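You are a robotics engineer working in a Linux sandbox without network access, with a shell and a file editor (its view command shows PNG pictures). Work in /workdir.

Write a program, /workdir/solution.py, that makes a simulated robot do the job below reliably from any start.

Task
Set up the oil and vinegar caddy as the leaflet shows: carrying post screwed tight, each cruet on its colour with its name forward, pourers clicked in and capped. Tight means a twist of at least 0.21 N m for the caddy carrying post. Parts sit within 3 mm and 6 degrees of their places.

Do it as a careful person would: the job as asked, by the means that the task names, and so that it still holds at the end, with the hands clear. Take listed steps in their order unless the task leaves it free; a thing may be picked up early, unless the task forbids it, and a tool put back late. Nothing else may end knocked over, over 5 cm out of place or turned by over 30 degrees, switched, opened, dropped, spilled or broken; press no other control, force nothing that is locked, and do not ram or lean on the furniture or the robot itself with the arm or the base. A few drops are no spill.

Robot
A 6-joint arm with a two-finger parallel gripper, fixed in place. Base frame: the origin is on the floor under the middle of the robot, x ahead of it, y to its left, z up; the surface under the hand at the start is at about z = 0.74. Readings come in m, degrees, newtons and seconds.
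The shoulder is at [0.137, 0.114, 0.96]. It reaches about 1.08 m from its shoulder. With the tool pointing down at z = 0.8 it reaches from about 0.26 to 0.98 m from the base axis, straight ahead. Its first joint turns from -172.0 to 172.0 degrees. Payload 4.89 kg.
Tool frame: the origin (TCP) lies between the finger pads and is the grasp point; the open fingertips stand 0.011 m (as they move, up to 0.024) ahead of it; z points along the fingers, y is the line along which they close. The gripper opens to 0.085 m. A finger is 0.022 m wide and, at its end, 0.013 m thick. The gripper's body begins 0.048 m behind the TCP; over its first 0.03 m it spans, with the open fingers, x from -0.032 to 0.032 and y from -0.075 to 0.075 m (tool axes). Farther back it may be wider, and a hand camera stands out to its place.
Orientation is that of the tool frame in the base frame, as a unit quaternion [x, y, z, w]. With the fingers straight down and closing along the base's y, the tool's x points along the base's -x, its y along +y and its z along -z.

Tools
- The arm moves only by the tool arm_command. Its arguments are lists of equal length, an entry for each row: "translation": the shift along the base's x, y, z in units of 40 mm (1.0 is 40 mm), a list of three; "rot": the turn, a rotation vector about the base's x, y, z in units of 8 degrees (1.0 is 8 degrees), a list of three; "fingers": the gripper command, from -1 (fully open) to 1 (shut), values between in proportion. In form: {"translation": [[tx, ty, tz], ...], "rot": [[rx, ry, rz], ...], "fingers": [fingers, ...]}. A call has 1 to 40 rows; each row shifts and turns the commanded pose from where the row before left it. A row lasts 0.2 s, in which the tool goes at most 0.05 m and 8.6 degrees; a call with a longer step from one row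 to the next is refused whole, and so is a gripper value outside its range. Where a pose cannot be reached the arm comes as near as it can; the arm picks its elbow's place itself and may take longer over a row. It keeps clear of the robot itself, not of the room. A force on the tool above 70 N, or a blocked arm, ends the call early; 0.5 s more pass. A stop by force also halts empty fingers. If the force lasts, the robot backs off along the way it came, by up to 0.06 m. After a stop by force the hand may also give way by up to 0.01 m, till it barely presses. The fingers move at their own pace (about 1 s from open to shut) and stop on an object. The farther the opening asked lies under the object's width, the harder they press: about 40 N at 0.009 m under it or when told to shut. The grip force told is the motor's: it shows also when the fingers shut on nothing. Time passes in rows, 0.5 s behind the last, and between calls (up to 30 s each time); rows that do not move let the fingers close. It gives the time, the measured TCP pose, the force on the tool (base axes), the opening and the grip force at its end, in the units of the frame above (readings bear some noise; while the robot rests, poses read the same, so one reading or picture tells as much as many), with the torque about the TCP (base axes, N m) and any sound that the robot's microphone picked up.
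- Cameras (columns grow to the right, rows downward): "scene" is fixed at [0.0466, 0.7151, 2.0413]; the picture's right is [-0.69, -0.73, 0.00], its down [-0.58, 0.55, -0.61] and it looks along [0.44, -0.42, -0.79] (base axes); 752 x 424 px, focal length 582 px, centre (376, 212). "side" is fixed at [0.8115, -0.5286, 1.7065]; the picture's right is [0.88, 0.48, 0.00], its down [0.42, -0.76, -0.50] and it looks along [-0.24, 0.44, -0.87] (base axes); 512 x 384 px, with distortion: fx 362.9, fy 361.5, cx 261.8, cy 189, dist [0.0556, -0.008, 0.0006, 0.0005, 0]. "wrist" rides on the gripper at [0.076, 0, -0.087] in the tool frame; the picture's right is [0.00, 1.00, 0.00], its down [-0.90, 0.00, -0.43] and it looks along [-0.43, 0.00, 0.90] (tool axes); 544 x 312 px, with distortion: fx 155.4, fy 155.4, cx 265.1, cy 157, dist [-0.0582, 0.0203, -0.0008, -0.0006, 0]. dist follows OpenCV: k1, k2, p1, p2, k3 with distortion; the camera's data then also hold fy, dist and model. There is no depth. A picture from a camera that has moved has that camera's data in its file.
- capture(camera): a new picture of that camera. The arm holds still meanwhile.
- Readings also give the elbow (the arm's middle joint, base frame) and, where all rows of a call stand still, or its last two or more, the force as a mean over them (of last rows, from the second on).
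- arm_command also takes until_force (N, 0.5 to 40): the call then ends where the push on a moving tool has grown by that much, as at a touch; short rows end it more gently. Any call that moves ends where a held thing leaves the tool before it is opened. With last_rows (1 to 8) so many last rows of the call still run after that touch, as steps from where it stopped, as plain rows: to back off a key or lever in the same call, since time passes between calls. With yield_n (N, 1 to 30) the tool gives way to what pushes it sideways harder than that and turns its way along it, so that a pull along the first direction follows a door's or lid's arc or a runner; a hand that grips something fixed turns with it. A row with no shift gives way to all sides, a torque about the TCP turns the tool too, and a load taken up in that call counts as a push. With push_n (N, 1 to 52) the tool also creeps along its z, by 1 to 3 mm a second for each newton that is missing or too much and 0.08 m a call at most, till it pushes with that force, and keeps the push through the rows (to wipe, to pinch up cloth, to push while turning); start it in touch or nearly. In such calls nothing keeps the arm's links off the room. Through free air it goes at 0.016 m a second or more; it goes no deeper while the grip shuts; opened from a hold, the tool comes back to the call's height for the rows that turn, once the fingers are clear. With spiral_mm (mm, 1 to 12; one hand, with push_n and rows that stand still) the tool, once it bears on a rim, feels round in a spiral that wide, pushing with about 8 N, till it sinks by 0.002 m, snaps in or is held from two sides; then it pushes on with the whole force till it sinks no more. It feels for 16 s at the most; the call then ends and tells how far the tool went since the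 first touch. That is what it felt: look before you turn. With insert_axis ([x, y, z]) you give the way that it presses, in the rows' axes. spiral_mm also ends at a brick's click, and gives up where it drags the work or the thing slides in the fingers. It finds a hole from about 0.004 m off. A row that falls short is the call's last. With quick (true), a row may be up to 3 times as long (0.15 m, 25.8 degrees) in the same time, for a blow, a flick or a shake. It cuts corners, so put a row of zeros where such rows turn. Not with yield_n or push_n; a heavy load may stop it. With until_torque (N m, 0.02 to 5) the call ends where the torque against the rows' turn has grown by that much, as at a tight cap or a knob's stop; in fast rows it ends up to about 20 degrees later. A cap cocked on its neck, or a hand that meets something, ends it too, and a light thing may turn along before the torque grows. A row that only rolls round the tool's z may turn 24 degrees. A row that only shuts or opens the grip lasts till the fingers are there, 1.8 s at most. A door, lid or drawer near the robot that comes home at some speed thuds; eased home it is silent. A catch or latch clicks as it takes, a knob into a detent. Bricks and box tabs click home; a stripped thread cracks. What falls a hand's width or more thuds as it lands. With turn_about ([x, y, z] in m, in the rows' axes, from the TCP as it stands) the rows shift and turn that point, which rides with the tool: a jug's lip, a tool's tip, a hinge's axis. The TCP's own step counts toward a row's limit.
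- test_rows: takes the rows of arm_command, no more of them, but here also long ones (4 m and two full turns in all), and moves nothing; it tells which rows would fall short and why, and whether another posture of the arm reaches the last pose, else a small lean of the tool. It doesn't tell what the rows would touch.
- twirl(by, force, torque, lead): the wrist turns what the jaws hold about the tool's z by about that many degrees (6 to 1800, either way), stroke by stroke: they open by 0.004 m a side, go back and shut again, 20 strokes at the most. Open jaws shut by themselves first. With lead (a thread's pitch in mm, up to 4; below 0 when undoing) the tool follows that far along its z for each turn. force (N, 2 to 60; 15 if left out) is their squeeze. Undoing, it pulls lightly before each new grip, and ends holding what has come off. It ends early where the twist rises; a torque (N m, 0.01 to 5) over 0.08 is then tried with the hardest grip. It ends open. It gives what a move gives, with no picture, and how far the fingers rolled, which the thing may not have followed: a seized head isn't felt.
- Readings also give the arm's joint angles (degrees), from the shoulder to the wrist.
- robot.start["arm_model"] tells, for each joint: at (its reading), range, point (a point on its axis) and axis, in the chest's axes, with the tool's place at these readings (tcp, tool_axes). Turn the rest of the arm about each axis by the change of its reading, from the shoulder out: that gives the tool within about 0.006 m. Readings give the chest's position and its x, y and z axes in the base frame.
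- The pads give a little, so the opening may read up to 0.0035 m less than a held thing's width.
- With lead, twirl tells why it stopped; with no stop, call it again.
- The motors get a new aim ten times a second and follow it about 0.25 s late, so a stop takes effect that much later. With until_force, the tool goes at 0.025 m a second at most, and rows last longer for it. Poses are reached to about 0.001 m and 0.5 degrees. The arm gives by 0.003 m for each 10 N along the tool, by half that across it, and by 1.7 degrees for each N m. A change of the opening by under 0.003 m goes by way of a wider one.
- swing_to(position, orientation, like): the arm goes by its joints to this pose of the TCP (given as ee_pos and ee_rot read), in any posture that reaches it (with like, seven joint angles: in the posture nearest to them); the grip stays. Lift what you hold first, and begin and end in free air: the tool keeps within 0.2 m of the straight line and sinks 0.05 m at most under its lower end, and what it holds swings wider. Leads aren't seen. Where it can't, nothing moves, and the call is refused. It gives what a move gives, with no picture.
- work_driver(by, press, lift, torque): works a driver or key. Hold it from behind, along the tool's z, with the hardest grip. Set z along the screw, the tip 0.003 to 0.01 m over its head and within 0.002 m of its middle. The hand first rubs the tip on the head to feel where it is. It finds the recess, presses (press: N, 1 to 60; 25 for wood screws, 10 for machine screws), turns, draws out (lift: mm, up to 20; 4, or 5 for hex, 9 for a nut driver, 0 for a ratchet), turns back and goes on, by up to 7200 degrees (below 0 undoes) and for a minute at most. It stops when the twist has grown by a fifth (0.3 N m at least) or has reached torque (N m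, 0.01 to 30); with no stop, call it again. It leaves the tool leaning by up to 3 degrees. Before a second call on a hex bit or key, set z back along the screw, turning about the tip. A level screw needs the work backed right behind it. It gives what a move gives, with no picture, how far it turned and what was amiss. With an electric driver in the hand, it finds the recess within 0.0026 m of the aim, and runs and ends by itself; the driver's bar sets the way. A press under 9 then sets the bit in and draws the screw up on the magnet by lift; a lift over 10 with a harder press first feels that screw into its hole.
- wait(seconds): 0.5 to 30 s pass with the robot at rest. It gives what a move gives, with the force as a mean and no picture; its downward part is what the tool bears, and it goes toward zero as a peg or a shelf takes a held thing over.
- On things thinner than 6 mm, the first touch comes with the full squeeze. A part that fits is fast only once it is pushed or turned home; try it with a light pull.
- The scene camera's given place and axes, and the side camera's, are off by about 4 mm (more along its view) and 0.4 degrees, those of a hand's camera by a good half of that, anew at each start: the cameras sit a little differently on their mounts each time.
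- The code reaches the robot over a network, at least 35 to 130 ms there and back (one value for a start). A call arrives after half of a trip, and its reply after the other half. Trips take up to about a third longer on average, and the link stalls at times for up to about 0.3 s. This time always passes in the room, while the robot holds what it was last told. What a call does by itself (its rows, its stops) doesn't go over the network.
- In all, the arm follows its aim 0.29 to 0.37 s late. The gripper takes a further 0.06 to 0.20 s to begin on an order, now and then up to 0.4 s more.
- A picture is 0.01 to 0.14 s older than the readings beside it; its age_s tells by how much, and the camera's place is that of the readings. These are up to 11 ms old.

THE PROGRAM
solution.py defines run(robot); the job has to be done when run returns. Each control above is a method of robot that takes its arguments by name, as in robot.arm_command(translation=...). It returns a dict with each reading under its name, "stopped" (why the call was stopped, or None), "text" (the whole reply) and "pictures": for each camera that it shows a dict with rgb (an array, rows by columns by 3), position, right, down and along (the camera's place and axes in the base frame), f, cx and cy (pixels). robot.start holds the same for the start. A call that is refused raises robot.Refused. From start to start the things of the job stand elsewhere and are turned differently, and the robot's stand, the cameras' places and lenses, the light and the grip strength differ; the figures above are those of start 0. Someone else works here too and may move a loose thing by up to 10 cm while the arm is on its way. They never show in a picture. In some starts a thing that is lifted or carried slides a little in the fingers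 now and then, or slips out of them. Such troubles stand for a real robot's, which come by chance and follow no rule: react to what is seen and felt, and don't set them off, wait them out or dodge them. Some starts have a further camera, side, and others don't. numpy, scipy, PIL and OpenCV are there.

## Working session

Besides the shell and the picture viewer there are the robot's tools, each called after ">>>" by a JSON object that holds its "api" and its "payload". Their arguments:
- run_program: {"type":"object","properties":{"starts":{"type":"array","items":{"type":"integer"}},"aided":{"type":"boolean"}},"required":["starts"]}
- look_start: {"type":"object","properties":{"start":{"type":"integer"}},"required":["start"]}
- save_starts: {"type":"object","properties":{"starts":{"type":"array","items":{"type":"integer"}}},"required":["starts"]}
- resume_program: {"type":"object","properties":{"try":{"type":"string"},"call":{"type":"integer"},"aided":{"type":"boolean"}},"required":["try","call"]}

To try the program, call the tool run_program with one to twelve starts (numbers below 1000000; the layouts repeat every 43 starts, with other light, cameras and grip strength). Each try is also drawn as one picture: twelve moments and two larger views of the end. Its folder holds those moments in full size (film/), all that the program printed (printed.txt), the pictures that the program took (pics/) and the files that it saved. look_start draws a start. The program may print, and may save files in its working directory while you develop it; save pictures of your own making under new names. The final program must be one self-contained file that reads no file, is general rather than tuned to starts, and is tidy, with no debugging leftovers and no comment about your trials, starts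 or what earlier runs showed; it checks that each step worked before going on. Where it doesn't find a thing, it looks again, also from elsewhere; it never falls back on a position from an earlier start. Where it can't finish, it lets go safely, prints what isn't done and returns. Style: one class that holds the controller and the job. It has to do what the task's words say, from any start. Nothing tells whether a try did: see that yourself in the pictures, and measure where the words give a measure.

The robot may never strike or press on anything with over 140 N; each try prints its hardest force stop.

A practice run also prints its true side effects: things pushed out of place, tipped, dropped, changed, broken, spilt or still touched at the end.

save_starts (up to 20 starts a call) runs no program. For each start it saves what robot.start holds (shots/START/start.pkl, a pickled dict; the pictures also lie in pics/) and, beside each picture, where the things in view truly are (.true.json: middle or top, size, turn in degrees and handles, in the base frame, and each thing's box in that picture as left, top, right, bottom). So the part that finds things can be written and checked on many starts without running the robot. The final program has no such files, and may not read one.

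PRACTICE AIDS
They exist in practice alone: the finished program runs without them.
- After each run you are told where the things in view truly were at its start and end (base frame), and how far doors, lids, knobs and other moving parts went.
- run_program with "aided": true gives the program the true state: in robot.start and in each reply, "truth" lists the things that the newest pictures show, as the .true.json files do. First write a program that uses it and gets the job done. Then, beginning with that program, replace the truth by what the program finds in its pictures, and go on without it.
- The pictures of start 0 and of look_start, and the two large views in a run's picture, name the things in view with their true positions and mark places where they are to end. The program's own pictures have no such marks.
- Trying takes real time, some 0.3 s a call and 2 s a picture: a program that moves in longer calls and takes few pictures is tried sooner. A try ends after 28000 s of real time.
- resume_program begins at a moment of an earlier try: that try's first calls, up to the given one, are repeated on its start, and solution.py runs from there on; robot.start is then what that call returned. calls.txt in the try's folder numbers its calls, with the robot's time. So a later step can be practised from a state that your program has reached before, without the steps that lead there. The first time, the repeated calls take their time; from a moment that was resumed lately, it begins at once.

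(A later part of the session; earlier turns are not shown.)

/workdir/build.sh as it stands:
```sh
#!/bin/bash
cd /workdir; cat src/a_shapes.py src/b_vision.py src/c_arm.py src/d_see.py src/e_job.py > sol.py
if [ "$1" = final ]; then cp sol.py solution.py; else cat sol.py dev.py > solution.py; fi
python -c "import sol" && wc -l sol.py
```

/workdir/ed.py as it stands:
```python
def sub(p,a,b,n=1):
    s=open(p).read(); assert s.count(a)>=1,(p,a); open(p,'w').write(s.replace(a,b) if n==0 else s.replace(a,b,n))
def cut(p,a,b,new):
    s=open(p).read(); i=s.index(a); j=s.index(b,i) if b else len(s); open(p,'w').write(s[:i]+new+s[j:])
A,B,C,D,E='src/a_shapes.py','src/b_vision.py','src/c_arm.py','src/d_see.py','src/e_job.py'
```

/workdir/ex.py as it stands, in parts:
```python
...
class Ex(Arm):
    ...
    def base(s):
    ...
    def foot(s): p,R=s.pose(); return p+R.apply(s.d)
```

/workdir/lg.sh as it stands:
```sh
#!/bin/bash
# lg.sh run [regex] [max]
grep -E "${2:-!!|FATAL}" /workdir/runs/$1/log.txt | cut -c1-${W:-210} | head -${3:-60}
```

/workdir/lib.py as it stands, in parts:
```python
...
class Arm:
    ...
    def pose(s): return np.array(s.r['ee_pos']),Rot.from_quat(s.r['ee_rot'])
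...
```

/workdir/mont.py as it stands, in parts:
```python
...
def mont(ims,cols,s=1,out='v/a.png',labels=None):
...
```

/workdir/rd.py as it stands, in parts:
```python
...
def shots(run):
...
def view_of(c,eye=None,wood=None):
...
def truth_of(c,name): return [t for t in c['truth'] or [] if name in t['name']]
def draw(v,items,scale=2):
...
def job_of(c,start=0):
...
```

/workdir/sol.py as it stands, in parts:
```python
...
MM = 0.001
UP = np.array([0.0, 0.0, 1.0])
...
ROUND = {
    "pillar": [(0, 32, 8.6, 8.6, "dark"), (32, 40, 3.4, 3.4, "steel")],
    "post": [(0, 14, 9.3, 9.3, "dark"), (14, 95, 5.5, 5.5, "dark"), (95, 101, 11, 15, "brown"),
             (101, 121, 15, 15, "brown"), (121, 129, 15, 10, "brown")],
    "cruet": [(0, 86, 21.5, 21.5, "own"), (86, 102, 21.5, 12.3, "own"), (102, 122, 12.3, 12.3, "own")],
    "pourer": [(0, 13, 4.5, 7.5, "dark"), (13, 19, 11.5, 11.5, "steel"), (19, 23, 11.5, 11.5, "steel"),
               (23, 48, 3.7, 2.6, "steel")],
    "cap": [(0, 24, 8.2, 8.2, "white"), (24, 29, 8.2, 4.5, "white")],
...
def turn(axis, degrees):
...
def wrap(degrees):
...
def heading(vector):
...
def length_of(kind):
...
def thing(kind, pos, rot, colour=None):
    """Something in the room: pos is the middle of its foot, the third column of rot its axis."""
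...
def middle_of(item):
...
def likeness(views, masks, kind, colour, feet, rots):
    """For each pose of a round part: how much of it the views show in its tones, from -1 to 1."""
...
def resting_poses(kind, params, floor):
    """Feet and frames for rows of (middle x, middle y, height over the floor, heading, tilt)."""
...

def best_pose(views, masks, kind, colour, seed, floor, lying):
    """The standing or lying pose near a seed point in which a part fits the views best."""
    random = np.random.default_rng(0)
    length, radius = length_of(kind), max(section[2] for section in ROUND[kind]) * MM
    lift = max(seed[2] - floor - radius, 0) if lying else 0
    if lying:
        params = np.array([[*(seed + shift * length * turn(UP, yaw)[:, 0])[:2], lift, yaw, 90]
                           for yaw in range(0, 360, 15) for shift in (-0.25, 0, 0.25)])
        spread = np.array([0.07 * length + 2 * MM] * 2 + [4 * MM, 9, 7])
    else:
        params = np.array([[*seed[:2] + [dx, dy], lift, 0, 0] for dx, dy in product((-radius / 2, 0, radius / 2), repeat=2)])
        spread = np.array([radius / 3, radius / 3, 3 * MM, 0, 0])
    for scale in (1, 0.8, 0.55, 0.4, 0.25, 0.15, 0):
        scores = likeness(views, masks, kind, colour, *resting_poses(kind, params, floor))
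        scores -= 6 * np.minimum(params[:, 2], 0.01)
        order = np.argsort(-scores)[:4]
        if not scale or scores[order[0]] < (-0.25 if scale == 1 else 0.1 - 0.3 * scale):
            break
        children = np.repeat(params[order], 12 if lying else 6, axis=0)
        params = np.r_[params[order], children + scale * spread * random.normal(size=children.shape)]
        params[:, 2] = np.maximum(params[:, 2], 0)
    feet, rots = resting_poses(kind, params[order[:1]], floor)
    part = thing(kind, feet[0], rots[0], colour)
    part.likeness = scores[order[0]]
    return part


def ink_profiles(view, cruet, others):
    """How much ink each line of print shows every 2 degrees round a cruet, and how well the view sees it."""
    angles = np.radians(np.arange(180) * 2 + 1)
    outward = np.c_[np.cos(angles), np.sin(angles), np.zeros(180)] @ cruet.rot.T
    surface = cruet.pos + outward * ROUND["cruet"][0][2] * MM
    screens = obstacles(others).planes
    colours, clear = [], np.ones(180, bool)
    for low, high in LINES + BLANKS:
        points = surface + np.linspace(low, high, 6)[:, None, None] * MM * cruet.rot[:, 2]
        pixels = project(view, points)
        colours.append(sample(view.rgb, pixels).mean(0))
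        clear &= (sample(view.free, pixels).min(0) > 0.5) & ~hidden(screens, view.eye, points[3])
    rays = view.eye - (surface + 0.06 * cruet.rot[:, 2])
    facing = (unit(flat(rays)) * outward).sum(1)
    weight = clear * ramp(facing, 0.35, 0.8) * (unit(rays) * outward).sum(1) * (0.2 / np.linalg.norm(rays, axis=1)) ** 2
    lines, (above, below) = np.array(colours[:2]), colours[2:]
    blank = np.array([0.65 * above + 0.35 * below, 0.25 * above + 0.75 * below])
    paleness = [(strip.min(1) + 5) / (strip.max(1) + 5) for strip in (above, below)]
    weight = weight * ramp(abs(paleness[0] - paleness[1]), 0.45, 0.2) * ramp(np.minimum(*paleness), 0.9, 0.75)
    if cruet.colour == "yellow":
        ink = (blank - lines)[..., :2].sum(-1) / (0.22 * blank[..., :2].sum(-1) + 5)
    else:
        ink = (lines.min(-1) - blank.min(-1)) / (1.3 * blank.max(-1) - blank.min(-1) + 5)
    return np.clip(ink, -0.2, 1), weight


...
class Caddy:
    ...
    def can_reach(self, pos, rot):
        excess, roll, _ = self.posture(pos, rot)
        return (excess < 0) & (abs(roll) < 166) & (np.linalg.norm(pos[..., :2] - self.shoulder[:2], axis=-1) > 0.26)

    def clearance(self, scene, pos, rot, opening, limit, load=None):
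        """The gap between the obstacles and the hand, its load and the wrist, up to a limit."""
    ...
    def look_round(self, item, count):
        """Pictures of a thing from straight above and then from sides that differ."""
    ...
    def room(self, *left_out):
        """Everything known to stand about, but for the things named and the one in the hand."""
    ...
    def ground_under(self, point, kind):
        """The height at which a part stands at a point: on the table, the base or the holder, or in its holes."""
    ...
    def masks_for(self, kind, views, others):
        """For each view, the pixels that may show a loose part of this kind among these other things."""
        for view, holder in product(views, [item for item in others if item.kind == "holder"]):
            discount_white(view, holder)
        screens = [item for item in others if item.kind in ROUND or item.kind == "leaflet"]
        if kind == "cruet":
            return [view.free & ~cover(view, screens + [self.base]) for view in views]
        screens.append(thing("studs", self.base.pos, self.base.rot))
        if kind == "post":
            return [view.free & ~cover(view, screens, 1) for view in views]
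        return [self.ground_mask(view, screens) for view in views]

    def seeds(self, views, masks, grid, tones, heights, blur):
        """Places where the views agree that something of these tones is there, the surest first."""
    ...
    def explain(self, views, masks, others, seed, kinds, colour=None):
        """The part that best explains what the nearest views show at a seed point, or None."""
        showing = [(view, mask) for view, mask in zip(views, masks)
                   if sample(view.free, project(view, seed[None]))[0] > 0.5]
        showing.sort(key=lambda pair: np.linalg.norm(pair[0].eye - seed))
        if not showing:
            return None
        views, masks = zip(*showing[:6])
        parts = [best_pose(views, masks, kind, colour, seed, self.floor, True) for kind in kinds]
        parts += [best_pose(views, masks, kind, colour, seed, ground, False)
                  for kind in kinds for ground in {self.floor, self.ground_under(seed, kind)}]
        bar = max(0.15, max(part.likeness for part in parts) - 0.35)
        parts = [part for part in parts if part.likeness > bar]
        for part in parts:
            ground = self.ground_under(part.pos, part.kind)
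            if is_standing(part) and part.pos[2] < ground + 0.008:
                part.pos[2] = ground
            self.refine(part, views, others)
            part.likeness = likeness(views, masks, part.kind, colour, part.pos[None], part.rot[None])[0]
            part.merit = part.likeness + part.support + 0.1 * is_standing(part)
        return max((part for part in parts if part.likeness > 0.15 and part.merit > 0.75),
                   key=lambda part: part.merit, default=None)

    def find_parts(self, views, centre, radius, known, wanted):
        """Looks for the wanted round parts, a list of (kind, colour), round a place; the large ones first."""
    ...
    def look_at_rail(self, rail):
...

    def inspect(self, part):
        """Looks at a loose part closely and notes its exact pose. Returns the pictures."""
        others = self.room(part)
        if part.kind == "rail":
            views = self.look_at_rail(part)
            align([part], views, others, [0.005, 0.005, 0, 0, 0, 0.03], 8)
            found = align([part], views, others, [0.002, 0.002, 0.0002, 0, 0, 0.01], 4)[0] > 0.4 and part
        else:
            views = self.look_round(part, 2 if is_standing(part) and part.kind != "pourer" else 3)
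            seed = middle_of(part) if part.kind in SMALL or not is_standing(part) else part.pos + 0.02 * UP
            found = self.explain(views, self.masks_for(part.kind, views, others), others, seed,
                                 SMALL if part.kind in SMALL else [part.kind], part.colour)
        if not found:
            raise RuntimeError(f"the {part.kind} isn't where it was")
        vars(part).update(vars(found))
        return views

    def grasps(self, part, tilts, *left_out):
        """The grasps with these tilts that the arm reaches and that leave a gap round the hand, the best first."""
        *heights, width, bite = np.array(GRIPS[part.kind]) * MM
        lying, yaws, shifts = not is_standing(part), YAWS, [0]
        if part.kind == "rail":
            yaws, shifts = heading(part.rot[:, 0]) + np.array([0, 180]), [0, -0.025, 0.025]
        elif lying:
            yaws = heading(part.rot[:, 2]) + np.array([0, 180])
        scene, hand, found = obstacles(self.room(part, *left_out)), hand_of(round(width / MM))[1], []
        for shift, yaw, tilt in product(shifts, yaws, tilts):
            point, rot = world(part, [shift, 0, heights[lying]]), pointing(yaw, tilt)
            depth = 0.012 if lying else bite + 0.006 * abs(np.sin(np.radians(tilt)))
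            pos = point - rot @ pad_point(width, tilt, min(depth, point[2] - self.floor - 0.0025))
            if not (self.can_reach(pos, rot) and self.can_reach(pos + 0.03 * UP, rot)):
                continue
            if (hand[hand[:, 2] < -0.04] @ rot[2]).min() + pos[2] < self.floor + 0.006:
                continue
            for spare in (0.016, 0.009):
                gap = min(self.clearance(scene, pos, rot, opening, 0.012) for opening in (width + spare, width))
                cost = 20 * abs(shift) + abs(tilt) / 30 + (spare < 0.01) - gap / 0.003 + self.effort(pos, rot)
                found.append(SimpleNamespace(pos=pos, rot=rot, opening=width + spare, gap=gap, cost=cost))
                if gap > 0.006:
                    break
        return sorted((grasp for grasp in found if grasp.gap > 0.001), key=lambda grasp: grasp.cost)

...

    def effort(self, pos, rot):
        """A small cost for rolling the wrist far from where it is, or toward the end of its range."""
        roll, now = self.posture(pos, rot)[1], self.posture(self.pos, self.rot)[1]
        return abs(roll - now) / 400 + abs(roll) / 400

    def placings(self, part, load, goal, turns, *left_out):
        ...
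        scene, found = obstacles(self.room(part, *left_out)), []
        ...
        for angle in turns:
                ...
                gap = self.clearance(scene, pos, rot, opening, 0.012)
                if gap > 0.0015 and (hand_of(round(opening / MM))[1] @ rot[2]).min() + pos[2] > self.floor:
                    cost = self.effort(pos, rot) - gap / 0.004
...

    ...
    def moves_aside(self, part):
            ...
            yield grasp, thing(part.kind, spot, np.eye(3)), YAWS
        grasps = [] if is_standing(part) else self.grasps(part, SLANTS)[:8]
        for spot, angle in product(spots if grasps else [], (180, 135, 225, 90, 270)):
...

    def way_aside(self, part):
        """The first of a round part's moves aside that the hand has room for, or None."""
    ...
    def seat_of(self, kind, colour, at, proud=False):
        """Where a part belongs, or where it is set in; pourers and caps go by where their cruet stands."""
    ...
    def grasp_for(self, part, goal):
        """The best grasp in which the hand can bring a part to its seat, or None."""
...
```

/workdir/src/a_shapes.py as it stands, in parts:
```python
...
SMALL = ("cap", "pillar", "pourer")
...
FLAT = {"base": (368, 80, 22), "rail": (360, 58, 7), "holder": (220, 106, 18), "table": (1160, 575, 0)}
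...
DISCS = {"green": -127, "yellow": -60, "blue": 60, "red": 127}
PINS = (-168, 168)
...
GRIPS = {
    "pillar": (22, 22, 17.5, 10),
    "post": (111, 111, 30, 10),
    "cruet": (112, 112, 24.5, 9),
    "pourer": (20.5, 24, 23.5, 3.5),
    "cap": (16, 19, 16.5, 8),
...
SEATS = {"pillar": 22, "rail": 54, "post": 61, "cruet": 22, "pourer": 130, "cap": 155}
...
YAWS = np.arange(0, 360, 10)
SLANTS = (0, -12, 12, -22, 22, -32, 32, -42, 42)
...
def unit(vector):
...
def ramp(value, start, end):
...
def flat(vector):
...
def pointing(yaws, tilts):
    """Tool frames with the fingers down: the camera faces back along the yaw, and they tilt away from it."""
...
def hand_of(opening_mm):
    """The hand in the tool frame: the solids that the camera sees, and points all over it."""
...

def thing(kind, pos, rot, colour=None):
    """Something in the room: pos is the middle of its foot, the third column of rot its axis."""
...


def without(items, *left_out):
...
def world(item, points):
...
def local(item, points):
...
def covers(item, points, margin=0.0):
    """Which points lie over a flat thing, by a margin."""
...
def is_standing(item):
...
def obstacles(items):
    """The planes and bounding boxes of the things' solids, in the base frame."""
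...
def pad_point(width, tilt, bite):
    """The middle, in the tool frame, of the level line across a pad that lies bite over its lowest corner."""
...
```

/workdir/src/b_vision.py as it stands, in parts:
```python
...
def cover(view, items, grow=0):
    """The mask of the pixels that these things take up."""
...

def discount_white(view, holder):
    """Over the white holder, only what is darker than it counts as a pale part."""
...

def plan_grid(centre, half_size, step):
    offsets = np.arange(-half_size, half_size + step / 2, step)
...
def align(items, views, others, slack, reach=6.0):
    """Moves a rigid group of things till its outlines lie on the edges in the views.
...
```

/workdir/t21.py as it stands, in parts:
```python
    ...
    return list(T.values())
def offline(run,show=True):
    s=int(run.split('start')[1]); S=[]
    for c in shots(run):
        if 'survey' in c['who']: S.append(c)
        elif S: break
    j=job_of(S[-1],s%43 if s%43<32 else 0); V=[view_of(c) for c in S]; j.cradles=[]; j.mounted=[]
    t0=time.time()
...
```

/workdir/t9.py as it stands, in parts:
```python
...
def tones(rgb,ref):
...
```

```bash
cd /workdir && python - <<'E'
from ed import *
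sub(A,'(0, 13, 4.5, 7.5, "dark")','(0, 13, 5.3, 7.5, "dark")')
sub(A,'(23, 48, 3.7, 2.6, "steel")','(23, 48, 4.3, 2.6, "steel")')
cut(B,'def best_pose(','def ink_profiles(','''def likely_poses(views, masks, kind, colour, seed, floor, lying):
    """The standing pose, or a few lying ones, near a seed point in which a part fits the views best."""
    def rank(params):
        scores = likeness(views, masks, kind, colour, *resting_poses(kind, params, floor))
        scores -= 6 * np.minimum(params[:, 2], 0.01)
        return params[np.argsort(-scores)], scores.max()

    length, radius = length_of(kind), max(section[2] for section in ROUND[kind]) * MM
    if lying:
        starts = [[*(seed + shift * length * turn(UP, yaw)[:, 0])[:2], lift, yaw, 90] for yaw in range(0, 360, 15)
                  for shift in (-0.3, -0.15, 0, 0.15, 0.3) for lift in (0, max(seed[2] - floor - radius, 0.011))]
        spread = np.array([0.05 * length + 2 * MM] * 2 + [4 * MM, 9, 7])
    else:
        starts = [[*seed[:2] + shift, 0, 0, 0] for shift in product((-radius / 2, 0, radius / 2), repeat=2)]
        spread = np.array([radius / 3, radius / 3, 3 * MM, 0, 0])
    starts, random, parts = np.array(starts), np.random.default_rng(0), []
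    for _ in range(4 if lying else 1):
        starts, score = rank(starts)
        params = starts[:1]
        for scale in (1, 0.8, 0.55, 0.4, 0.25, 0.15):
            if score < 0.1 - 0.35 * scale:
                return parts
            children = np.resize(params, (40, 5)) + scale * spread * random.normal(size=(40, 5))
            children[:, 2] = np.maximum(children[:, 2], 0)
            params, score = rank(np.r_[params, children])
            params = params[:4]
        parts.append(thing(kind, *(pose[0] for pose in resting_poses(kind, params, floor)), colour))
        parts[-1].likeness = score
        for done in (starts[0], params[0]):
            starts = starts[(abs(wrap(starts[:, 3] - done[3])) > 50)
                            | (np.linalg.norm(starts[:, :2] - done[:2], axis=1) > 0.12 * length)]
    return parts


''')
cut(D,'        parts = [best_pose(views, masks, kind, colour, seed, self.floor, True)','        parts = [part for part in parts if part.likeness > bar]','''        parts = [part for kind in kinds
                 for ground, lying in {(self.floor, True), (self.floor, False), (self.ground_under(seed, kind), False)}
                 for part in likely_poses(views, masks, kind, colour, seed, ground, lying)]
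        bar = max([0.15] + [part.likeness - 0.35 for part in parts])
''')
E
./build.sh; cat > t26.py <<'E'
# offline inspect on logged runs
import sys,time
from rd import *
import sol
for run in sys.argv[2:]:
    grp={}
    for i,c in enumerate(shots(run)):
        if 'inspect' in c['who'] and c['subject'][0]!='rail' and (sys.argv[1]=='all' or c['subject'][3][2,2]<.97): grp.setdefault(c['subject'][4],[]).append(c)
    for n,g in grp.items():
        c=g[0]; j=job_of(c,int(run.split('start')[1])%43%32); k,col,pos,rot,_=c['subject']
        p=min([i for i in j.loose if i.kind==k],key=lambda i:np.linalg.norm(i.pos-pos))
        V=[view_of(x) for x in g]; j.look_round=lambda *a:V
        t0=time.time()
        try: j.inspect(p)
        except RuntimeError as e: print(run,n,e); continue
        t=min(c['truth'],key=lambda t:np.linalg.norm(t['centre']-middle_of(p))+(k not in t['name'])*.02); e=(middle_of(p)-t['centre'])*1e3
        if sys.argv[1]!='all' or np.linalg.norm(e)>2 or p.kind!=k: print(run,n,k,'->',p.kind,f't{np.degrees(np.arccos(min(1,p.rot[2,2]))):.0f} h{heading(p.rot[:,2]):.0f} L{p.likeness:.2f} S{p.support:.2f}',e,t['tilt'],t['yaw'],f'{time.time()-t0:.1f}s')
E
python t26.py lying 019_start2 019_start16 018_start2 018_start4 017_start4
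```

```text
1634 sol.py
019_start2 30 post -> post t88 h53 L0.40 S0.46 [ 42.58  18.69 -12.41] 90 66.0 0.8s
019_start2 54 post -> post t90 h156 L0.59 S0.79 [ 0.83 -0.24 -1.23] 90 66.0 0.7s
019_start2 78 post -> post t90 h156 L0.61 S0.79 [ 1.05 -0.32 -1.29] 90 66.0 1.2s
019_start2 191 pourer -> pourer t91 h116 L0.76 S0.70 [ 0.34 -0.53  0.69] 90 27.0 0.9s
019_start2 215 pourer -> pourer t88 h116 L0.74 S0.72 [ 0.3  -0.31  1.2 ] 90 27.0 1.0s
019_start2 239 pourer -> pourer t88 h116 L0.73 S0.73 [ 0.19 -0.1   1.25] 90 27.0 1.1s
019_start2 263 pourer -> pourer t88 h116 L0.74 S0.70 [ 0.52 -0.23  1.03] 90 27.0 1.1s
019_start2 287 pourer -> pourer t88 h116 L0.75 S0.70 [ 0.34 -0.23  1.02] 90 27.0 1.1s
019_start2 311 pourer -> pourer t86 h116 L0.74 S0.72 [ 0.33 -0.09  1.32] 90 27.0 1.1s
019_start16 131 pourer -> pourer t87 h180 L0.75 S0.66 [0.8  0.19 0.58] 90 89.0 1.0s
019_start16 157 pourer -> pourer t87 h180 L0.76 S0.71 [1.07 0.25 0.33] 90 89.0 1.0s
019_start16 183 pourer -> pourer t87 h180 L0.75 S0.66 [1.03 0.14 0.45] 90 89.0 0.9s
019_start16 209 pourer -> pourer t87 h180 L0.74 S0.73 [1.02 0.25 0.91] 90 89.0 1.1s
019_start16 235 pourer -> pourer t86 h180 L0.76 S0.72 [1.04 0.16 0.45] 90 89.0 0.8s
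019_start16 261 pourer -> pourer t91 h179 L0.79 S0.74 [1.   0.13 0.55] 90 89.0 0.9s
018_start2 30 post -> post t90 h156 L0.62 S0.76 [ 0.62 -0.02 -0.6 ] 90 66.0 1.1s
018_start2 156 pourer -> pourer t88 h145 L0.76 S0.63 [ 0.64 -0.63  0.53] 90 53.0 1.2s
018_start2 162 pourer -> pourer t94 h146 L0.69 S0.67 [ 1.19 -0.92  0.99] 90 53.0 1.2s
018_start2 168 pourer -> pourer t92 h146 L0.71 S0.64 [ 0.98 -0.81  0.62] 90 53.0 1.3s
018_start2 174 pourer -> pourer t88 h145 L0.74 S0.65 [ 0.76 -0.52  0.54] 90 53.0 0.9s
018_start2 180 pourer -> pourer t91 h145 L0.70 S0.67 [ 0.85 -0.81  0.96] 90 53.0 1.1s
018_start2 186 pourer -> pourer t93 h146 L0.72 S0.67 [ 0.98 -0.83  0.81] 90 53.0 1.0s
018_start2 192 pourer -> pourer t88 h145 L0.71 S0.63 [ 0.78 -0.57  1.36] 90 53.0 1.0s
018_start2 198 pourer -> pourer t88 h145 L0.72 S0.63 [ 0.35 -0.62  0.31] 90 53.0 1.2s
018_start2 225 pourer -> pourer t92 h144 L0.73 S0.67 [ 1.21 -0.58  0.66] 90 53.0 1.0s
018_start2 231 pourer -> pourer t92 h146 L0.76 S0.70 [ 0.86 -0.87  0.6 ] 90 53.0 0.9s
018_start2 237 pourer -> pourer t92 h146 L0.71 S0.68 [ 0.78 -0.78  0.68] 90 53.0 1.0s
018_start2 243 pourer -> pourer t89 h145 L0.68 S0.66 [ 0.93 -0.59  0.9 ] 90 53.0 1.2s
018_start2 249 pourer -> pourer t89 h145 L0.74 S0.66 [ 0.81 -0.65  1.19] 90 53.0 0.9s
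018_start2 255 pourer -> pourer t92 h146 L0.72 S0.65 [ 1.11 -0.85  1.  ] 90 53.0 1.2s
018_start2 261 pourer -> pourer t87 h145 L0.75 S0.68 [ 0.48 -0.61  0.86] 90 53.0 1.0s
018_start2 267 pourer -> pourer t93 h146 L0.68 S0.65 [ 1.23 -0.82  0.94] 90 53.0 1.1s
018_start2 294 pourer -> pourer t88 h146 L0.73 S0.65 [ 0.97 -0.28  0.84] 90 53.0 1.0s
018_start4 48 post -> post t87 h-8 L0.48 S0.86 [-1.07 -0.04  0.71] 87 -95.0 0.6s
018_start4 52 post -> post t87 h157 L0.42 S0.68 [-0.81 -0.11 -0.03] 87 70.0 0.3sTraceback (most recent call last):
  File "/workdir/t26.py", line 8, in <module>
    if 'inspect' in c['who'] and c['subject'][0]!='rail' and (sys.argv[1]=='all' or c['subject'][3][2,2]<.97): grp.setdefault(c['subject'][4],[]).append(c)
                                 ~^^^^^^^^^^^
KeyError: 'subject'
```

```bash
cd /workdir && python - <<'E'
from ed import *
cut(E,'    def inspect(','    def grasps(','''    def inspect(self, part):
        """Looks at a loose part closely, and round about if it isn't there. Notes its pose; returns the pictures."""
        others = self.room(part)
        for _ in range(3):
            middle = middle_of(part)
            if part.kind == "rail":
                views = self.look_at_rail(part)
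                align([part], views, others, [0.005, 0.005, 0, 0, 0, 0.03], 8)
                if align([part], views, others, [0.002, 0.002, 0.0002, 0, 0, 0.01], 4)[0] > 0.4:
                    return views
                break
            views = self.look_round(part, 2 if is_standing(part) and part.kind != "pourer" else 3)
            seed = middle if part.kind in SMALL or not is_standing(part) else part.pos + 0.02 * UP
            offers = list(filter(None, [self.explain(views, self.masks_for(part.kind, views, others), others, seed,
                                                     SMALL if part.kind in SMALL else [part.kind], part.colour)]))
            if not offers or offers[0].support < 0.6:
                offers += self.find_parts(views, middle, 0.13, others, [(part.kind, part.colour)])
            if not offers:
                break
            vars(part).update(vars(max(offers, key=lambda offer: offer.merit)))
            if np.linalg.norm(middle_of(part) - middle) < 0.02:
                return views
        raise RuntimeError(f"the {part.kind} isn't where it was")

''')
E
./build.sh; sed -i "s/if 'inspect' in c\['who'\] and/if 'inspect' in c['who'] and c.get('subject') and/" t26.py; python t26.py lying 019_start2 | head -3
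python - <<'E'
s=open('/workdir/t21.py').read()
s=s.replace("def offline(run,show=True):\n    s=int(run.split('start')[1]); S=[]","def offline(run,show=True):\n    run,_,k=run.partition(':'); k=int(k or 0); s=int(run.split('start')[1]); S=[]")
s=s.replace("        elif S: break\n","        elif S and k: k-=1; S=[]\n        elif S: break\n")
open('/workdir/t21.py','w').write(s)
E
(python t21.py 019_start2:0 019_start2:1 019_start16 > /tmp/o1 2>&1 & python t21.py 019_start2:2 018_start4 019_start25 > /tmp/o2 2>&1; wait; cat /tmp/o1 /tmp/o2 | cut -c1-150)
```

```text
1641 sol.py
019_start2 30 post -> post t88 h53 L0.40 S0.46 [ 42.58  18.69 -12.41] 90 66.0 2.1s
019_start2 54 post -> post t90 h156 L0.59 S0.79 [ 0.83 -0.24 -1.23] 90 66.0 0.7s
019_start2 78 post -> post t90 h156 L0.61 S0.79 [ 1.05 -0.32 -1.29] 90 66.0 0.8s
019_start2 16 26s [('leaflet', [11.0, 76.0], -3, np.float64(0.55)), ('holder', [340.0, -73.0], 0, np.float64(0.75))]
    rail None [ 556.95 -435.98  757.27] t0 L0.55 S0.77 [0.95 0.02 0.27] 0
    post None [ 557.03 -432.83  766.48] t90 L0.65 S0.82 [ 1.03  0.17 -0.52] 90
    pourer None [ 354.42 -531.08  763.77] t0 L0.62 S0.70 [-39.58 -38.08  -0.23] 0
019_start2 16 29s [('leaflet', [10.0, 76.0], -3, np.float64(0.56)), ('holder', [340.0, -73.0], 0, np.float64(0.75))]
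    rail None [ 557.16 -435.97  757.27] t0 L0.56 S0.78 [1.16 0.03 0.27] 0
    post None [ 557.46 -432.88  766.38] t90 L0.66 S0.78 [ 1.46  0.12 -0.62] 90
    pourer None [ 354.5  -531.07  763.77] t0 L0.74 S0.76 [-39.5  -38.07  -0.23] 0
019_start16 16 34s [('leaflet', [-55.0, 93.0], -2, np.float64(0.46)), ('holder', [340.0, -69.0], 0, np.float64(0.76))]
    rail None [887.52 140.15 757.18] t0 L0.60 S0.69 [1.52 0.15 0.18] 0
    cruet blue [766.68 552.91 800.68] t0 L0.24 S0.90 [ 0.68  0.91 -0.32] 0
    pourer None [ 726.2  -165.95  752.02] t89 L0.84 S0.71 [1.2  0.05 0.02] 90
    pourer None [ 738.98 -221.19  763.68] t0 L0.64 S0.74 [ 13.98 -55.19  11.68] 90
019_start2 16 26s [('leaflet', [13.0, 76.0], -3, np.float64(0.51)), ('holder', [340.0, -73.0], 0, np.float64(0.78))]
    rail None [ 556.93 -436.11  757.27] t0 L0.56 S0.78 [ 0.93 -0.11  0.27] 0
    post None [ 557.   -433.09  766.38] t90 L0.68 S0.82 [ 1.   -0.09 -0.62] 90
    pourer None [ 354.51 -531.01  763.77] t0 L0.61 S0.75 [-39.49 -38.01  -0.23] 0
018_start4 16 29s [('leaflet', [19.0, 101.0], 0, np.float64(0.6)), ('holder', [340.0, -59.0], -6, np.float64(0.69))]
    rail None [661.31  69.79 757.2 ] t0 L0.62 S0.72 [-0.69 -0.21  0.2 ] 0
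    post None [ 747.89 -438.19  752.73] t87 L0.63 S0.82 [-1.11 -0.19 -0.27] 87
    pourer None [ 759.54 -190.61  763.7 ] t0 L0.80 S0.76 [  10.54 -207.61   -0.3 ] 0
019_start25 16 29s [('leaflet', [-51.0, 80.0], -5, np.float64(0.5)), ('holder', [368.0, -92.0], -6, np.float64(0.68))]
    rail None [752.19 156.16 757.3 ] t0 L0.53 S0.73 [1.19 0.16 0.3 ] 0
    pourer None [ 640.62 -141.11  767.8 ] t0 L0.54 S0.62 [ 0.62  0.89 -0.2 ] 0
    pourer None [ 490.69 -121.62  763.8 ] t0 L0.53 S0.60 [-149.31   20.38   -4.2 ] 0
```

```bash
cd /workdir && cat > t27.py <<'E'
from rd import *
from mont import mont
g=[c for i,c in enumerate(shots('019_start2')) if i in (30,31,32)]
j=job_of(g[0],2); V=[view_of(x) for x in g]; p=[i for i in j.loose if i.kind=='post'][0]; others=j.room(p)
rot=Rotation.from_euler('yz',[90,156],degrees=True).as_matrix(); t=thing('post',np.array([.557,-.433,.7665])-rot[:,2]*.0645,rot)
M=j.masks_for('post',V,others)
print(likeness(V,M,'post',None,t.pos[None],t.rot[None]))
grid=plan_grid(np.r_[middle_of(p)[:2],j.floor],.13,.003)
sd=j.seeds(V,j.masks_for('pillar',V,others),grid,['dark'],[8,16,24,32,44],1)[:10]; print(sd*1e3)
for s in sd:
    q=j.explain(V,M,others,s,['post'])
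    print(q and (middle_of(q)*1e3,heading(q.rot[:,2]),q.likeness,q.support))
mont([draw(v,[t],1) for v in V]+[np.dstack([v.tones['brown'],v.tones['dark'],m*100]) for v,m in zip(V,M)],3,.9)
E
python t27.py
```

```text
[0.51]
[[ 603.78 -451.37  771.77]
 [ 552.78 -430.37  763.77]]
(array([ 595.63, -446.72,  765.79]), np.float64(131.095522570238), np.float32(0.47672462), np.float64(0.34328358208955223))
(array([ 526.52, -439.42,  759.11]), np.float64(40.760631299217906), np.float32(0.4997172), np.float64(0.2934131736526946))
```

View /workdir/v/a.png

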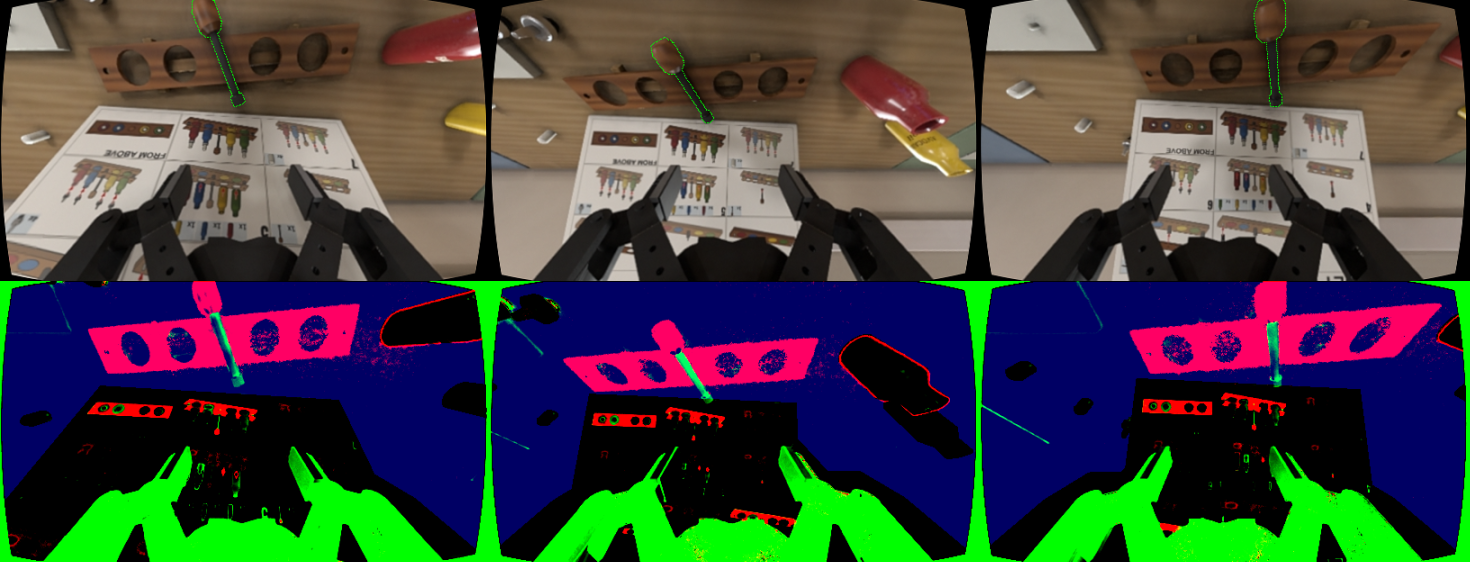

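```bash
cd /workdir && python - <<'E'
from ed import *
cut(B,'def discount_white(','def plan_grid(','''def discount(view, item):
    """Takes a flat thing's own tones out of a view: over the white holder, only what is darker counts as pale."""
    beside = 1 - cover(view, [item], 1)
    if item.kind == "holder":
        light = cv2.cvtColor(view.rgb, cv2.COLOR_RGB2GRAY)
        tones, limit = ("steel", "grey", "white"), ramp(light / (cv2.medianBlur(light, 41) + 1.0), 0.95, 0.85)
    else:
        tones, limit = ("brown",), 0.5
    for tone in tones:
        view.tones[tone] = np.minimum(view.tones[tone], np.uint8(255 * np.maximum(limit, beside)))


''')
sub(D,'''        for view, holder in product(views, [item for item in others if item.kind == "holder"]):
            discount_white(view, holder)
''','''        for view, item in product(views, [item for item in others if item.kind in FLAT]):
            discount(view, item)
''')
cut(E,'    def grasps(','    def effort(','''    def grasps(self, part, tilts, left_out=(), awkward=False):
        """The grasps with these tilts that the arm reaches and that leave a gap round the hand, the best first.

        Awkward ones are off the pads' middle, shallow, or lean sideways over a lying part."""
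        *heights, width, bite = np.array(GRIPS[part.kind]) * MM
        lying, yaws, variants = not is_standing(part), YAWS, [(0, 0, 0)]
        if part.kind == "rail":
            yaws, variants = heading(part.rot[:, 0]) + np.array([0, 180]), product((0, -0.025, 0.025), [0], [0])
        elif lying:
            yaws = heading(part.rot[:, 2]) + np.array([0, 180])
            variants = product([0], (0, -0.006, -0.011), (0, -6, 6, -12, 12)) if awkward else variants
        elif awkward:
            variants = product((0, -0.007, 0.007), {0, bite * (part.kind != "pourer")}, [0])
        scene, found = obstacles(self.room(part, *left_out)), []
        for (aside, along, lean), yaw, tilt in product(variants, yaws, tilts):
            point, rot = world(part, UP * (heights[lying] + along)), turn(part.rot[:, 2], lean) @ pointing(yaw, tilt)
            depth = 0.012 if lying else bite + 0.006 * abs(np.sin(np.radians(tilt)))
            depth = min(depth, point[2] - self.floor - 0.0025 - (width / 2 + 0.017) * abs(np.sin(np.radians(lean))))
            pos = point + aside * unit(flat(rot[:, 0])) - rot @ pad_point(width, tilt, depth)
            if depth < 0.002 or not self.can_reach(np.array([pos, pos + 0.03 * UP]), rot).all():
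                continue
            for spare in (0.016, 0.009, 0.006)[:2 + awkward]:
                gap = min(self.clearance(scene, pos, rot, opening, 0.012) for opening in (width + spare, width))
                cost = (abs(tilt) / 30 + abs(lean) / 10 + (abs(aside) + abs(along) + 0.016 - spare) / 0.008
                        - gap / 0.003 + self.effort(pos, rot))
                if gap > 0.001 and lowest_point(rot, width + spare) + pos[2] > self.floor + 0.0015:
                    found.append(SimpleNamespace(pos=pos, rot=rot, opening=width + spare, gap=gap, cost=cost))
                    if gap > 0.006:
                        break
                elif gap < -0.008:
                    break
        return sorted(found, key=lambda grasp: grasp.cost)

    def plumb_grasps(self, part, *left_out):
        """The grasps of a standing part from straight above."""
        return self.grasps(part, [0], left_out) if is_standing(part) else []

    def any_grasps(self, part):
        return self.grasps(part, SLANTS) or self.grasps(part, SLANTS[:5], awkward=True)

    def upright_grasps(self, part, *left_out):
        """The grasps in which the hand can hold a part upright; of a lying one, those that point toward its foot."""
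        if is_standing(part):
            return self.any_grasps(part)
        return [grasp for grasp in self.grasps(part, (-52, -45, -38, 38, 45, 52), left_out)
                if grasp.rot[:, 2] @ part.rot[:, 2] < -0.3]

''')
sub(E,"grasps = [] if is_standing(part) else self.grasps(part, SLANTS)[:8]","grasps = [] if is_standing(part) else self.any_grasps(part)[:8]")
sub(E,"(hand_of(round(opening / MM))[1] @ rot[2]).min() + pos[2] > self.floor:","lowest_point(rot, opening) + pos[2] > self.floor - MM:")
sub(A,'''def thing(kind''','''def lowest_point(rot, opening):
    """The height of the hand's lowest point over the TCP; its body counts as 4 mm lower than it is."""
    points = hand_of(round(opening / MM))[1]
    return (points @ rot[2] - 0.004 * (points[:, 2] < -0.04)).min()


def thing(kind''')
sub(C,"(abs(roll) < 166)","(abs(roll) < 169)")
E
./build.sh; python t26.py lying 019_start2 | head -3; cat > t28.py <<'E'
# grasp planning for logged lying cases and random lying poses
from rd import *
import time,sys
def J(run,n):
    c=[c for i,c in enumerate(shots(run)) if i==n][0]; j=job_of(c,int(run.split('start')[1])); j.cradles=[]
    j.mounted=[i for i in j.loose if covers(j.base,i.pos)]; j.loose=without(j.loose,*j.mounted)
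    for i in j.mounted: i.at=min([0,*DISCS.values(),*PINS],key=lambda a:abs(a-local(j.base,i.pos)[0]*1e3))
    return j
def desc(g): return g and f'gap {g.gap*1e3:.1f} open {g.opening*1e3:.0f} z {g.rot[:,2]} cost {g.cost:.1f}'
if __name__=='__main__':
  for run,n,c,h in (('019_start2',240,[.496,-.788],117),('019_start16',262,[.725,-.166],179)):
    j=J(run,n); p=[i for i in j.loose if i.kind=='pourer'][0]
    f,r=resting_poses('pourer',np.array([[*c,0,h,90]]),j.floor); p.pos,p.rot=f[0],r[0]
    goal=j.seat_of('pourer','red',127,True)
    t0=time.time(); print(run,desc(j.grasp_for(p,goal)),time.time()-t0)
    w=j.way_aside(p); print(' aside',w and (desc(w[0]),w[1].pos,w[1].rot[:,2]),time.time()-t0)
    for q in j.loose:
        if q.kind=='cap' and np.linalg.norm(q.pos-p.pos)<.06: w=j.way_aside(q); print(' cap aside',w and (desc(w[0]),(w[0].pos-q.pos)*1e3),time.time()-t0)
    if w and w[1].kind=='pourer': p.pos,p.rot=w[1].pos,w[1].rot; print(' then',desc(j.grasp_for(p,goal)))
E
python t28.py
```

```text
1661 sol.py
019_start2 30 post -> post t90 h156 L0.48 S0.82 [ 0.47  0.2  -0.6 ] 90 66.0 0.8s
019_start2 54 post -> post t90 h156 L0.52 S0.78 [ 0.82 -0.27 -1.39] 90 66.0 0.4s
019_start2 78 post -> post t90 h156 L0.55 S0.80 [ 0.99 -0.26 -1.11] 90 66.0 0.6s
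019_start2 None 0.10730242729187012
 aside ('gap 3.9 open 40 z [ 0.19  0.09 -0.98] cost 0.2', array([ 0.27, -0.85,  0.75]), array([-0.3 ,  0.95,  0.02])) 1.1287102699279785
 then gap 12.0 open 40 z [ 0.19 -0.59 -0.79] cost -2.5
019_start16 None 0.08684396743774414
 aside ('gap 1.4 open 40 z [ 0.21  0.2  -0.96] cost 2.6', array([ 0.71, -0.29,  0.75]), array([-0.93,  0.38,  0.02])) 2.191694736480713
 cap aside ('gap 1.8 open 32 z [ 0.16 -0.13 -0.98] cost 0.9', array([-2.71,  2.27, 40.65])) 17.257762908935547
```

```bash
cd /workdir && cat > t29.py <<'E'
from rd import *
import sys
def true_base(T):
    """base pose from the rounded truths of base, rail, post, pillars"""
    b=[t for t in T if 'base' in t['name']][0]; c=np.array(b['centre'][:2]); rot=turn(UP,b['yaw'])
    on=[np.array(t['centre'][:2]) for t in T if t['name'].split()[-1] in('pillar','post') and t['centre'][2]>.78 and abs((np.r_[t['centre'][:2]-c,0]@rot)[1])<.005]
    pil=sorted([p for p in on if np.linalg.norm(p-c)>.1],key=lambda p:(p-c)@rot[:2,0])
    if len(pil)==2: return np.mean([c]+on,0),heading(pil[1]-pil[0]),np.linalg.norm(pil[1]-pil[0])
    return c,b['yaw'],0
if __name__=='__main__':
  for run in sys.argv[1:]:
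    for c in shots(run):
        if c['truth'] and len(c['truth'])>12: T=c['truth']
    c,y,d=true_base(T); rot=turn(UP,y)
    r=[t for t in T if 'rail' in t['name']][0]
    print(run,round(d*1e3,1),'rail',(np.r_[r['centre'][:2]-c,0]@rot)[:2]*1e3,*[(col,((np.r_[t['centre'][:2]-c,0]@rot)[:2]*1e3-[DISCS[col],0]).round(1).tolist()) for col in DISCS for t in T if col in t['name']])
E
python t29.py 019_start0 019_start2 019_start16 019_start25 018_start0 018_start1 018_start2 018_start4; for r in 019_start25 019_start2; do ./lg.sh $r "check_seat.*cruet|set_in \('cruet|face_f|get_bear" ; done | cut -c1-170
```

```text
019_start0 336.0 rail [0. 0.] ('green', [2.0, 0.5]) ('yellow', [-0.0, 1.3]) ('blue', [1.0, 1.7]) ('red', [0.0, 0.5])
019_start2 335.2 rail [0.71 0.7 ] ('green', [1.8, -1.6]) ('yellow', [2.7, -0.5]) ('blue', [0.1, -1.0]) ('red', [1.0, 1.6])
019_start16 336.2 rail [-0.25 -0.02] ('green', [-0.6, -0.6]) ('yellow', [-0.4, -1.0]) ('blue', [-1.1, 0.9]) ('red', [0.1, 0.6])
019_start25 336.4 rail [ 0.32 -0.72] ('green', [0.9, -2.4]) ('yellow', [1.2, -2.2]) ('blue', [0.6, -1.2]) ('red', [2.1, -2.9])
018_start0 336.0 rail [0. 0.] ('green', [1.0, 1.5]) ('yellow', [1.0, 0.3]) ('blue', [1.0, -2.3]) ('red', [1.0, -2.5])
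018_start1 336.0 rail [0.99 1.01] ('green', [-1.0, 1.5]) ('yellow', [2.0, 0.3]) ('blue', [-0.0, 1.7]) ('red', [1.0, 1.5])
018_start2 335.9 rail [ 1.24 -0.18] ('green', [-0.5, 0.6]) ('yellow', [1.1, 0.9]) ('blue', [2.7, -1.3]) ('red', [0.1, 0.4])
018_start4 335.6 rail [-0.18  1.24] ('green', [-0.3, -0.3]) ('yellow', [-0.9, 1.4]) ('blue', [1.3, 2.2]) ('red', [0.4, -0.2])
[19|9] get_bearings eye [ 1.6 -0.2 -0.7] [-0.2 -2.  -0.5] floor 0.7398 wood [ 23.5  30.  487.5] ['wall', 'leaflet', 'holder']
[227|64] set_in ('cruet', 'green', -127) click False fast True base@[630.9 137.4 775.8] t0 L0.00 S0.00 err[ 1.9  0.4 -0.2] t0 dyaw -0.4
[231|66] check_seat off [-0.3  0.4  0.2] cruet-green@[617.9  11.2 823. ] t0 L0.36 S0.82 err[ 0.9  0.2 -0. ] t0 dyaw 161.3
[269|74] face_forward (np.float64(0.35564822754352576), np.True_) cruet-green@[621.5  10.2 822.8] t0 L0.68 S0.58 err[ 1.5 -0.8 -0.2] t0 dyaw 0.1
[292|78] set_in ('cruet', 'yellow', -60) click False fast True base@[630.7 137.4 775.8] t0 L0.00 S0.00 err[ 1.7  0.4 -0.2] t0 dyaw -0.6
[296|80] check_seat off [2.  0.5 0.4] cruet-yellow@[627.2  78.  823.2] t0 L0.78 S0.86 err[ 1.2 -0.   0.2] t0 dyaw 0.5
[300|82] face_forward (np.float64(0.14841902759746972), np.True_) cruet-yellow@[627.1  77.4 822.8] t0 L0.80 S0.75 err[ 1.1 -0.6 -0.2] t0 dyaw 0.3
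[354|95] set_in ('cruet', 'blue', 60) click False fast True base@[630.7 137.1 775.8] t0 L0.00 S0.00 err[ 1.7  0.1 -0.2] t0 dyaw -0.6
[358|97] check_seat off [0.6 1.3 0. ] cruet-blue@[637.6 198.3 822.8] t0 L0.59 S0.92 err[ 1.6  0.3 -0.2] t0 dyaw -0.8
[362|99] face_forward (np.float64(0.2693613925392242), np.True_) cruet-blue@[638.2 197.7 822.8] t0 L0.78 S0.62 err[ 2.2 -0.3 -0.2] t0 dyaw -1.0
[385|103] set_in ('cruet', 'red', 127) click False fast True base@[630.9 137.4 775.8] t0 L0.00 S0.00 err[ 1.9  0.4 -0.2] t0 dyaw -0.5
[390|105] check_seat off [ 0.9  1.2 -0. ] cruet-red@[644.2 264.3 822.8] t0 L0.71 S0.85 err[ 0.2 -0.7 -0.2] t0 dyaw 1.1
[394|107] face_forward (np.float64(0.6819035786164989), np.True_) cruet-red@[645.2 264.2 822.8] t0 L0.65 S0.61 err[ 1.2 -0.8 -0.2] t0 dyaw 0.5
[670|187] face_forward (np.float64(-0.008968020652218911), np.True_) cruet-green@[621.2  10.  822.8] t0 L0.68 S0.68 err[ 1.2 -1.  -0.2] t0 dyaw -0.5
[678|191] face_forward (np.float64(0.3055115132394235), np.True_) cruet-yellow@[627.6  78.  822.8] t0 L0.80 S0.67 err[ 1.6 -0.  -0.2] t0 dyaw 0.2
[686|195] face_forward (np.float64(0.24686874708845608), np.True_) cruet-blue@[637.8 196.2 822.8] t0 L0.78 S0.59 err[ 1.8 -0.8 -0.2] t0 dyaw 0.3
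[694|199] face_forward (np.float64(0.6967893108835597), np.True_) cruet-red@[644.2 264.7 822.8] t0 L0.65 S0.68 err[ 0.2 -0.3 -0.2] t0 dyaw -0.4
[19|9] get_bearings eye [-0.8 -1.7 -1. ] [-2.7  0.4  2.3] floor 0.7398 wood [ 20.8  31.2 455.4] ['wall', 'leaflet', 'holder']
[332|112] set_in ('cruet', 'green', -127) click False fast True base@[ 433.8 -332.6  775.8] t0 L0.00 S0.00 err[ 1.8  0.4 -0.2] t0 dyaw 0.4
[336|114] check_seat off [ 0.1 -0.4 -0.3] cruet-green@[ 344.9 -424.1  822.4] t0 L0.73 S0.88 err[ 0.9 -0.1 -0.6] t0 dyaw -2.4
[340|116] face_forward (np.float64(-1.7758547004244463), np.True_) cruet-green@[ 344.5 -424.4  822.8] t0 L0.80 S0.60 err[ 0.5 -0.4 -0.2] t0 dyaw -0.6
[367|122] set_in ('cruet', 'yellow', -60) click False fast True base@[ 433.8 -332.8  775.8] t0 L0.00 S0.00 err[ 1.8  0.2 -0.2] t0 dyaw 0.6
[372|124] check_seat off [1.4 0.6 0.9] cruet-yellow@[ 392.7 -375.1  823.6] t0 L0.84 S0.99 err[ 0.7 -0.1  0.6] t0 dyaw 0.0
[377|126] face_forward (np.float64(-1.2404416051287512), np.True_) cruet-yellow@[ 393.1 -375.   822.8] t0 L0.86 S0.64 err[ 1.1  0.  -0.2] t0 dyaw 1.0
[400|130] set_in ('cruet', 'blue', 60) click False fast True base@[ 433.5 -333.   775.8] t0 L0.00 S0.00 err[ 1.5  0.  -0.2] t0 dyaw 0.8
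[404|132] check_seat off [ 1.1 -0.1  0. ] cruet-blue@[ 476.2 -290.7  822.8] t0 L0.61 S0.98 err[ 0.2 -0.7 -0.2] t0 dyaw 0.7
[409|134] face_forward (np.float64(0.5755238333510135), np.True_) cruet-blue@[ 476.4 -290.8  822.8] t0 L0.78 S0.74 err[ 0.4 -0.8 -0.2] t0 dyaw -0.1
[439|141] set_in ('cruet', 'red', 127) click False fast True base@[ 433.6 -333.1  775.8] t0 L0.00 S0.00 err[ 1.6 -0.1 -0.2] t0 dyaw 0.7
[443|143] check_seat off [0.1 0.8 0.3] cruet-red@[ 522.1 -240.6  823. ] t0 L0.70 S0.88 err[1.1 0.4 0. ] t0 dyaw -0.8
[447|145] face_forward (np.float64(-0.5355521194061623), np.True_) cruet-red@[ 522.  -240.7  822.8] t0 L0.83 S0.64 err[ 1.   0.3 -0.2] t0 dyaw -0.3
```

```bash
cd /workdir && cat > t30.py <<'E'
from rd import *
from t29 import true_base
import sys
def model(c):
    """true caddy at this shot"""
    p,y,_=true_base(c['truth']); base=thing('base',[*p,.74],turn(UP,y)); out=[base]
    for t in c['truth']:
        k=t['name'].split()[-1]; q=np.array(t['centre'])
        if k in SEATS and covers(base,q) and abs(q[2]-.74-(SEATS[k]*MM+(length_of(k)/2 if k in ROUND else .0035)))<.003:
            at=min([0,*DISCS.values(),*PINS],key=lambda a:abs(a-local(base,q)[0]*1e3))
            pos=world(base,np.array([at,0,SEATS[k]])*MM)
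            if k not in('pillar','post'): pos[:2]=q[:2]
            out.append(thing(k,pos,base.rot,t['name'].split()[0] if k=='cruet' else None))
    return out
def cp(I): return [thing(i.kind,i.pos,i.rot,i.colour) for i in I]
if __name__=='__main__':
  for run in sys.argv[1:]:
    rows={}
    for n,c in enumerate(shots(run)):
        if not c['truth'] or not truth_of(c,'base'): continue
        if 'set_in' in c['who'] and c['held'][0]=='cruet': key='set_in'
        elif 'check_seat' in c['who'] and c['subject'][0]=='cruet': key=f"seat{n-c['subject'][4]}"
        else: continue
        M=model(c); v=view_of(c); r=[]
        held=[thing(c['held'][0],c['ee_pos']+c['ee_rot']@c['held'][2],c['ee_rot']@c['held'][3])] if c['held'] else []
        for sel in (['base'],['rail'],['base','rail','pillar','post','cruet']):
            I=cp([m for m in M if m.kind in sel]); O=[m for m in M if m.kind not in sel]+held
            if not I: r+=[np.nan]*2; continue
            p0=I[0].pos.copy(); align(I,[v],O,[.003,.003,0,0,0,.01]); ax=unit(flat(v.axes[0]))
            e=(I[0].pos-p0)*1e3; r+=[e@ax,e@np.cross(UP,ax)]
        rows.setdefault(key,[]).append(r)
    print(run)
    for k,r in rows.items(): print('  ',k,np.nanmean(r,0).round(1),np.nanstd(r,0).round(1))
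E
python t30.py 019_start0 019_start2 019_start16 019_start25 018_start1 018_start4
```

```text
019_start0
   set_in [0.4 0.9 1.  1.  0.8 0.7] [0.1 0.1 0.5 0.1 0.2 0.1]
   seat0 [-0.  -0.4 -0.1 -0.8  0.4 -0.4] [0.4 0.6 0.9 1.2 0.3 0.6]
   seat1 [ 0.4 -0.4  0.1 -1.3  0.4 -0.6] [0.6 0.6 0.9 0.9 0.6 0.7]
019_start2
   set_in [ 0.4  0.1  1.  -1.2  0.9 -1.1] [0.2 0.3 0.2 0.2 0.2 0.1]
   seat0 [ 0.2  0.1  0.1 -0.4  0.1 -0.3] [0.1 0.9 0.6 0.7 0.4 1. ]
   seat1 [ 0.1 -0.   0.2 -0.3  0.2 -0.2] [0.4 0.5 0.5 1.  0.5 0.6]
019_start16
   set_in [ 0.2 -0.7 -0.5 -0.9  0.1 -1. ] [0.  0.1 0.3 0.2 0.3 0.1]
   seat0 [-0.1  0.1 -0.1  0.1  0.   0.1] [0.7 0.7 0.8 0.5 0.7 0.8]
   seat1 [-0.  -0.2  0.5 -0.   0.4 -0. ] [0.2 0.4 0.9 0.9 0.8 0.8]
019_start25
   set_in [ 0.1 -0.9  0.6 -1.5  0.3 -1.3] [0.2 0.2 0.3 0.3 0.1 0.1]
   seat0 [ 0.  -0.5  0.7 -0.7  0.5 -0.7] [0.3 0.9 0.4 0.9 0.2 0.9]
   seat1 [-0.1 -0.6  0.1 -1.1  0.  -0.9] [0.2 1.1 0.5 1.  0.1 1. ]
018_start1
   set_in [0.4 1.6 0.8 0.9 0.9 0.9] [0.2 0.2 0.2 0.1 0.2 0.1]
   seat0 [ 0.3 -0.   0.4 -0.3  0.9 -0.2] [0.1 1.5 0.9 0.9 0.7 1.2]
   seat1 [ 0.7  0.1  0.5 -0.4  0.6 -0.2] [0.5 1.5 0.7 1.2 0.3 1.2]
018_start4
   set_in [ 0.   1.1 -0.3  0.4  0.   0.6] [0.3 0.1 0.3 0.1 0.1 0.1]
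   seat0 [0.3 0.3 0.4 0.4 0.1 0.3] [0.5 0.8 0.7 0.6 0.4 0.4]
   seat1 [ 0.1  0.1  0.4 -0.1  0.4 -0. ] [0.4 0.8 0.4 0.8 0.5 0.7]
```

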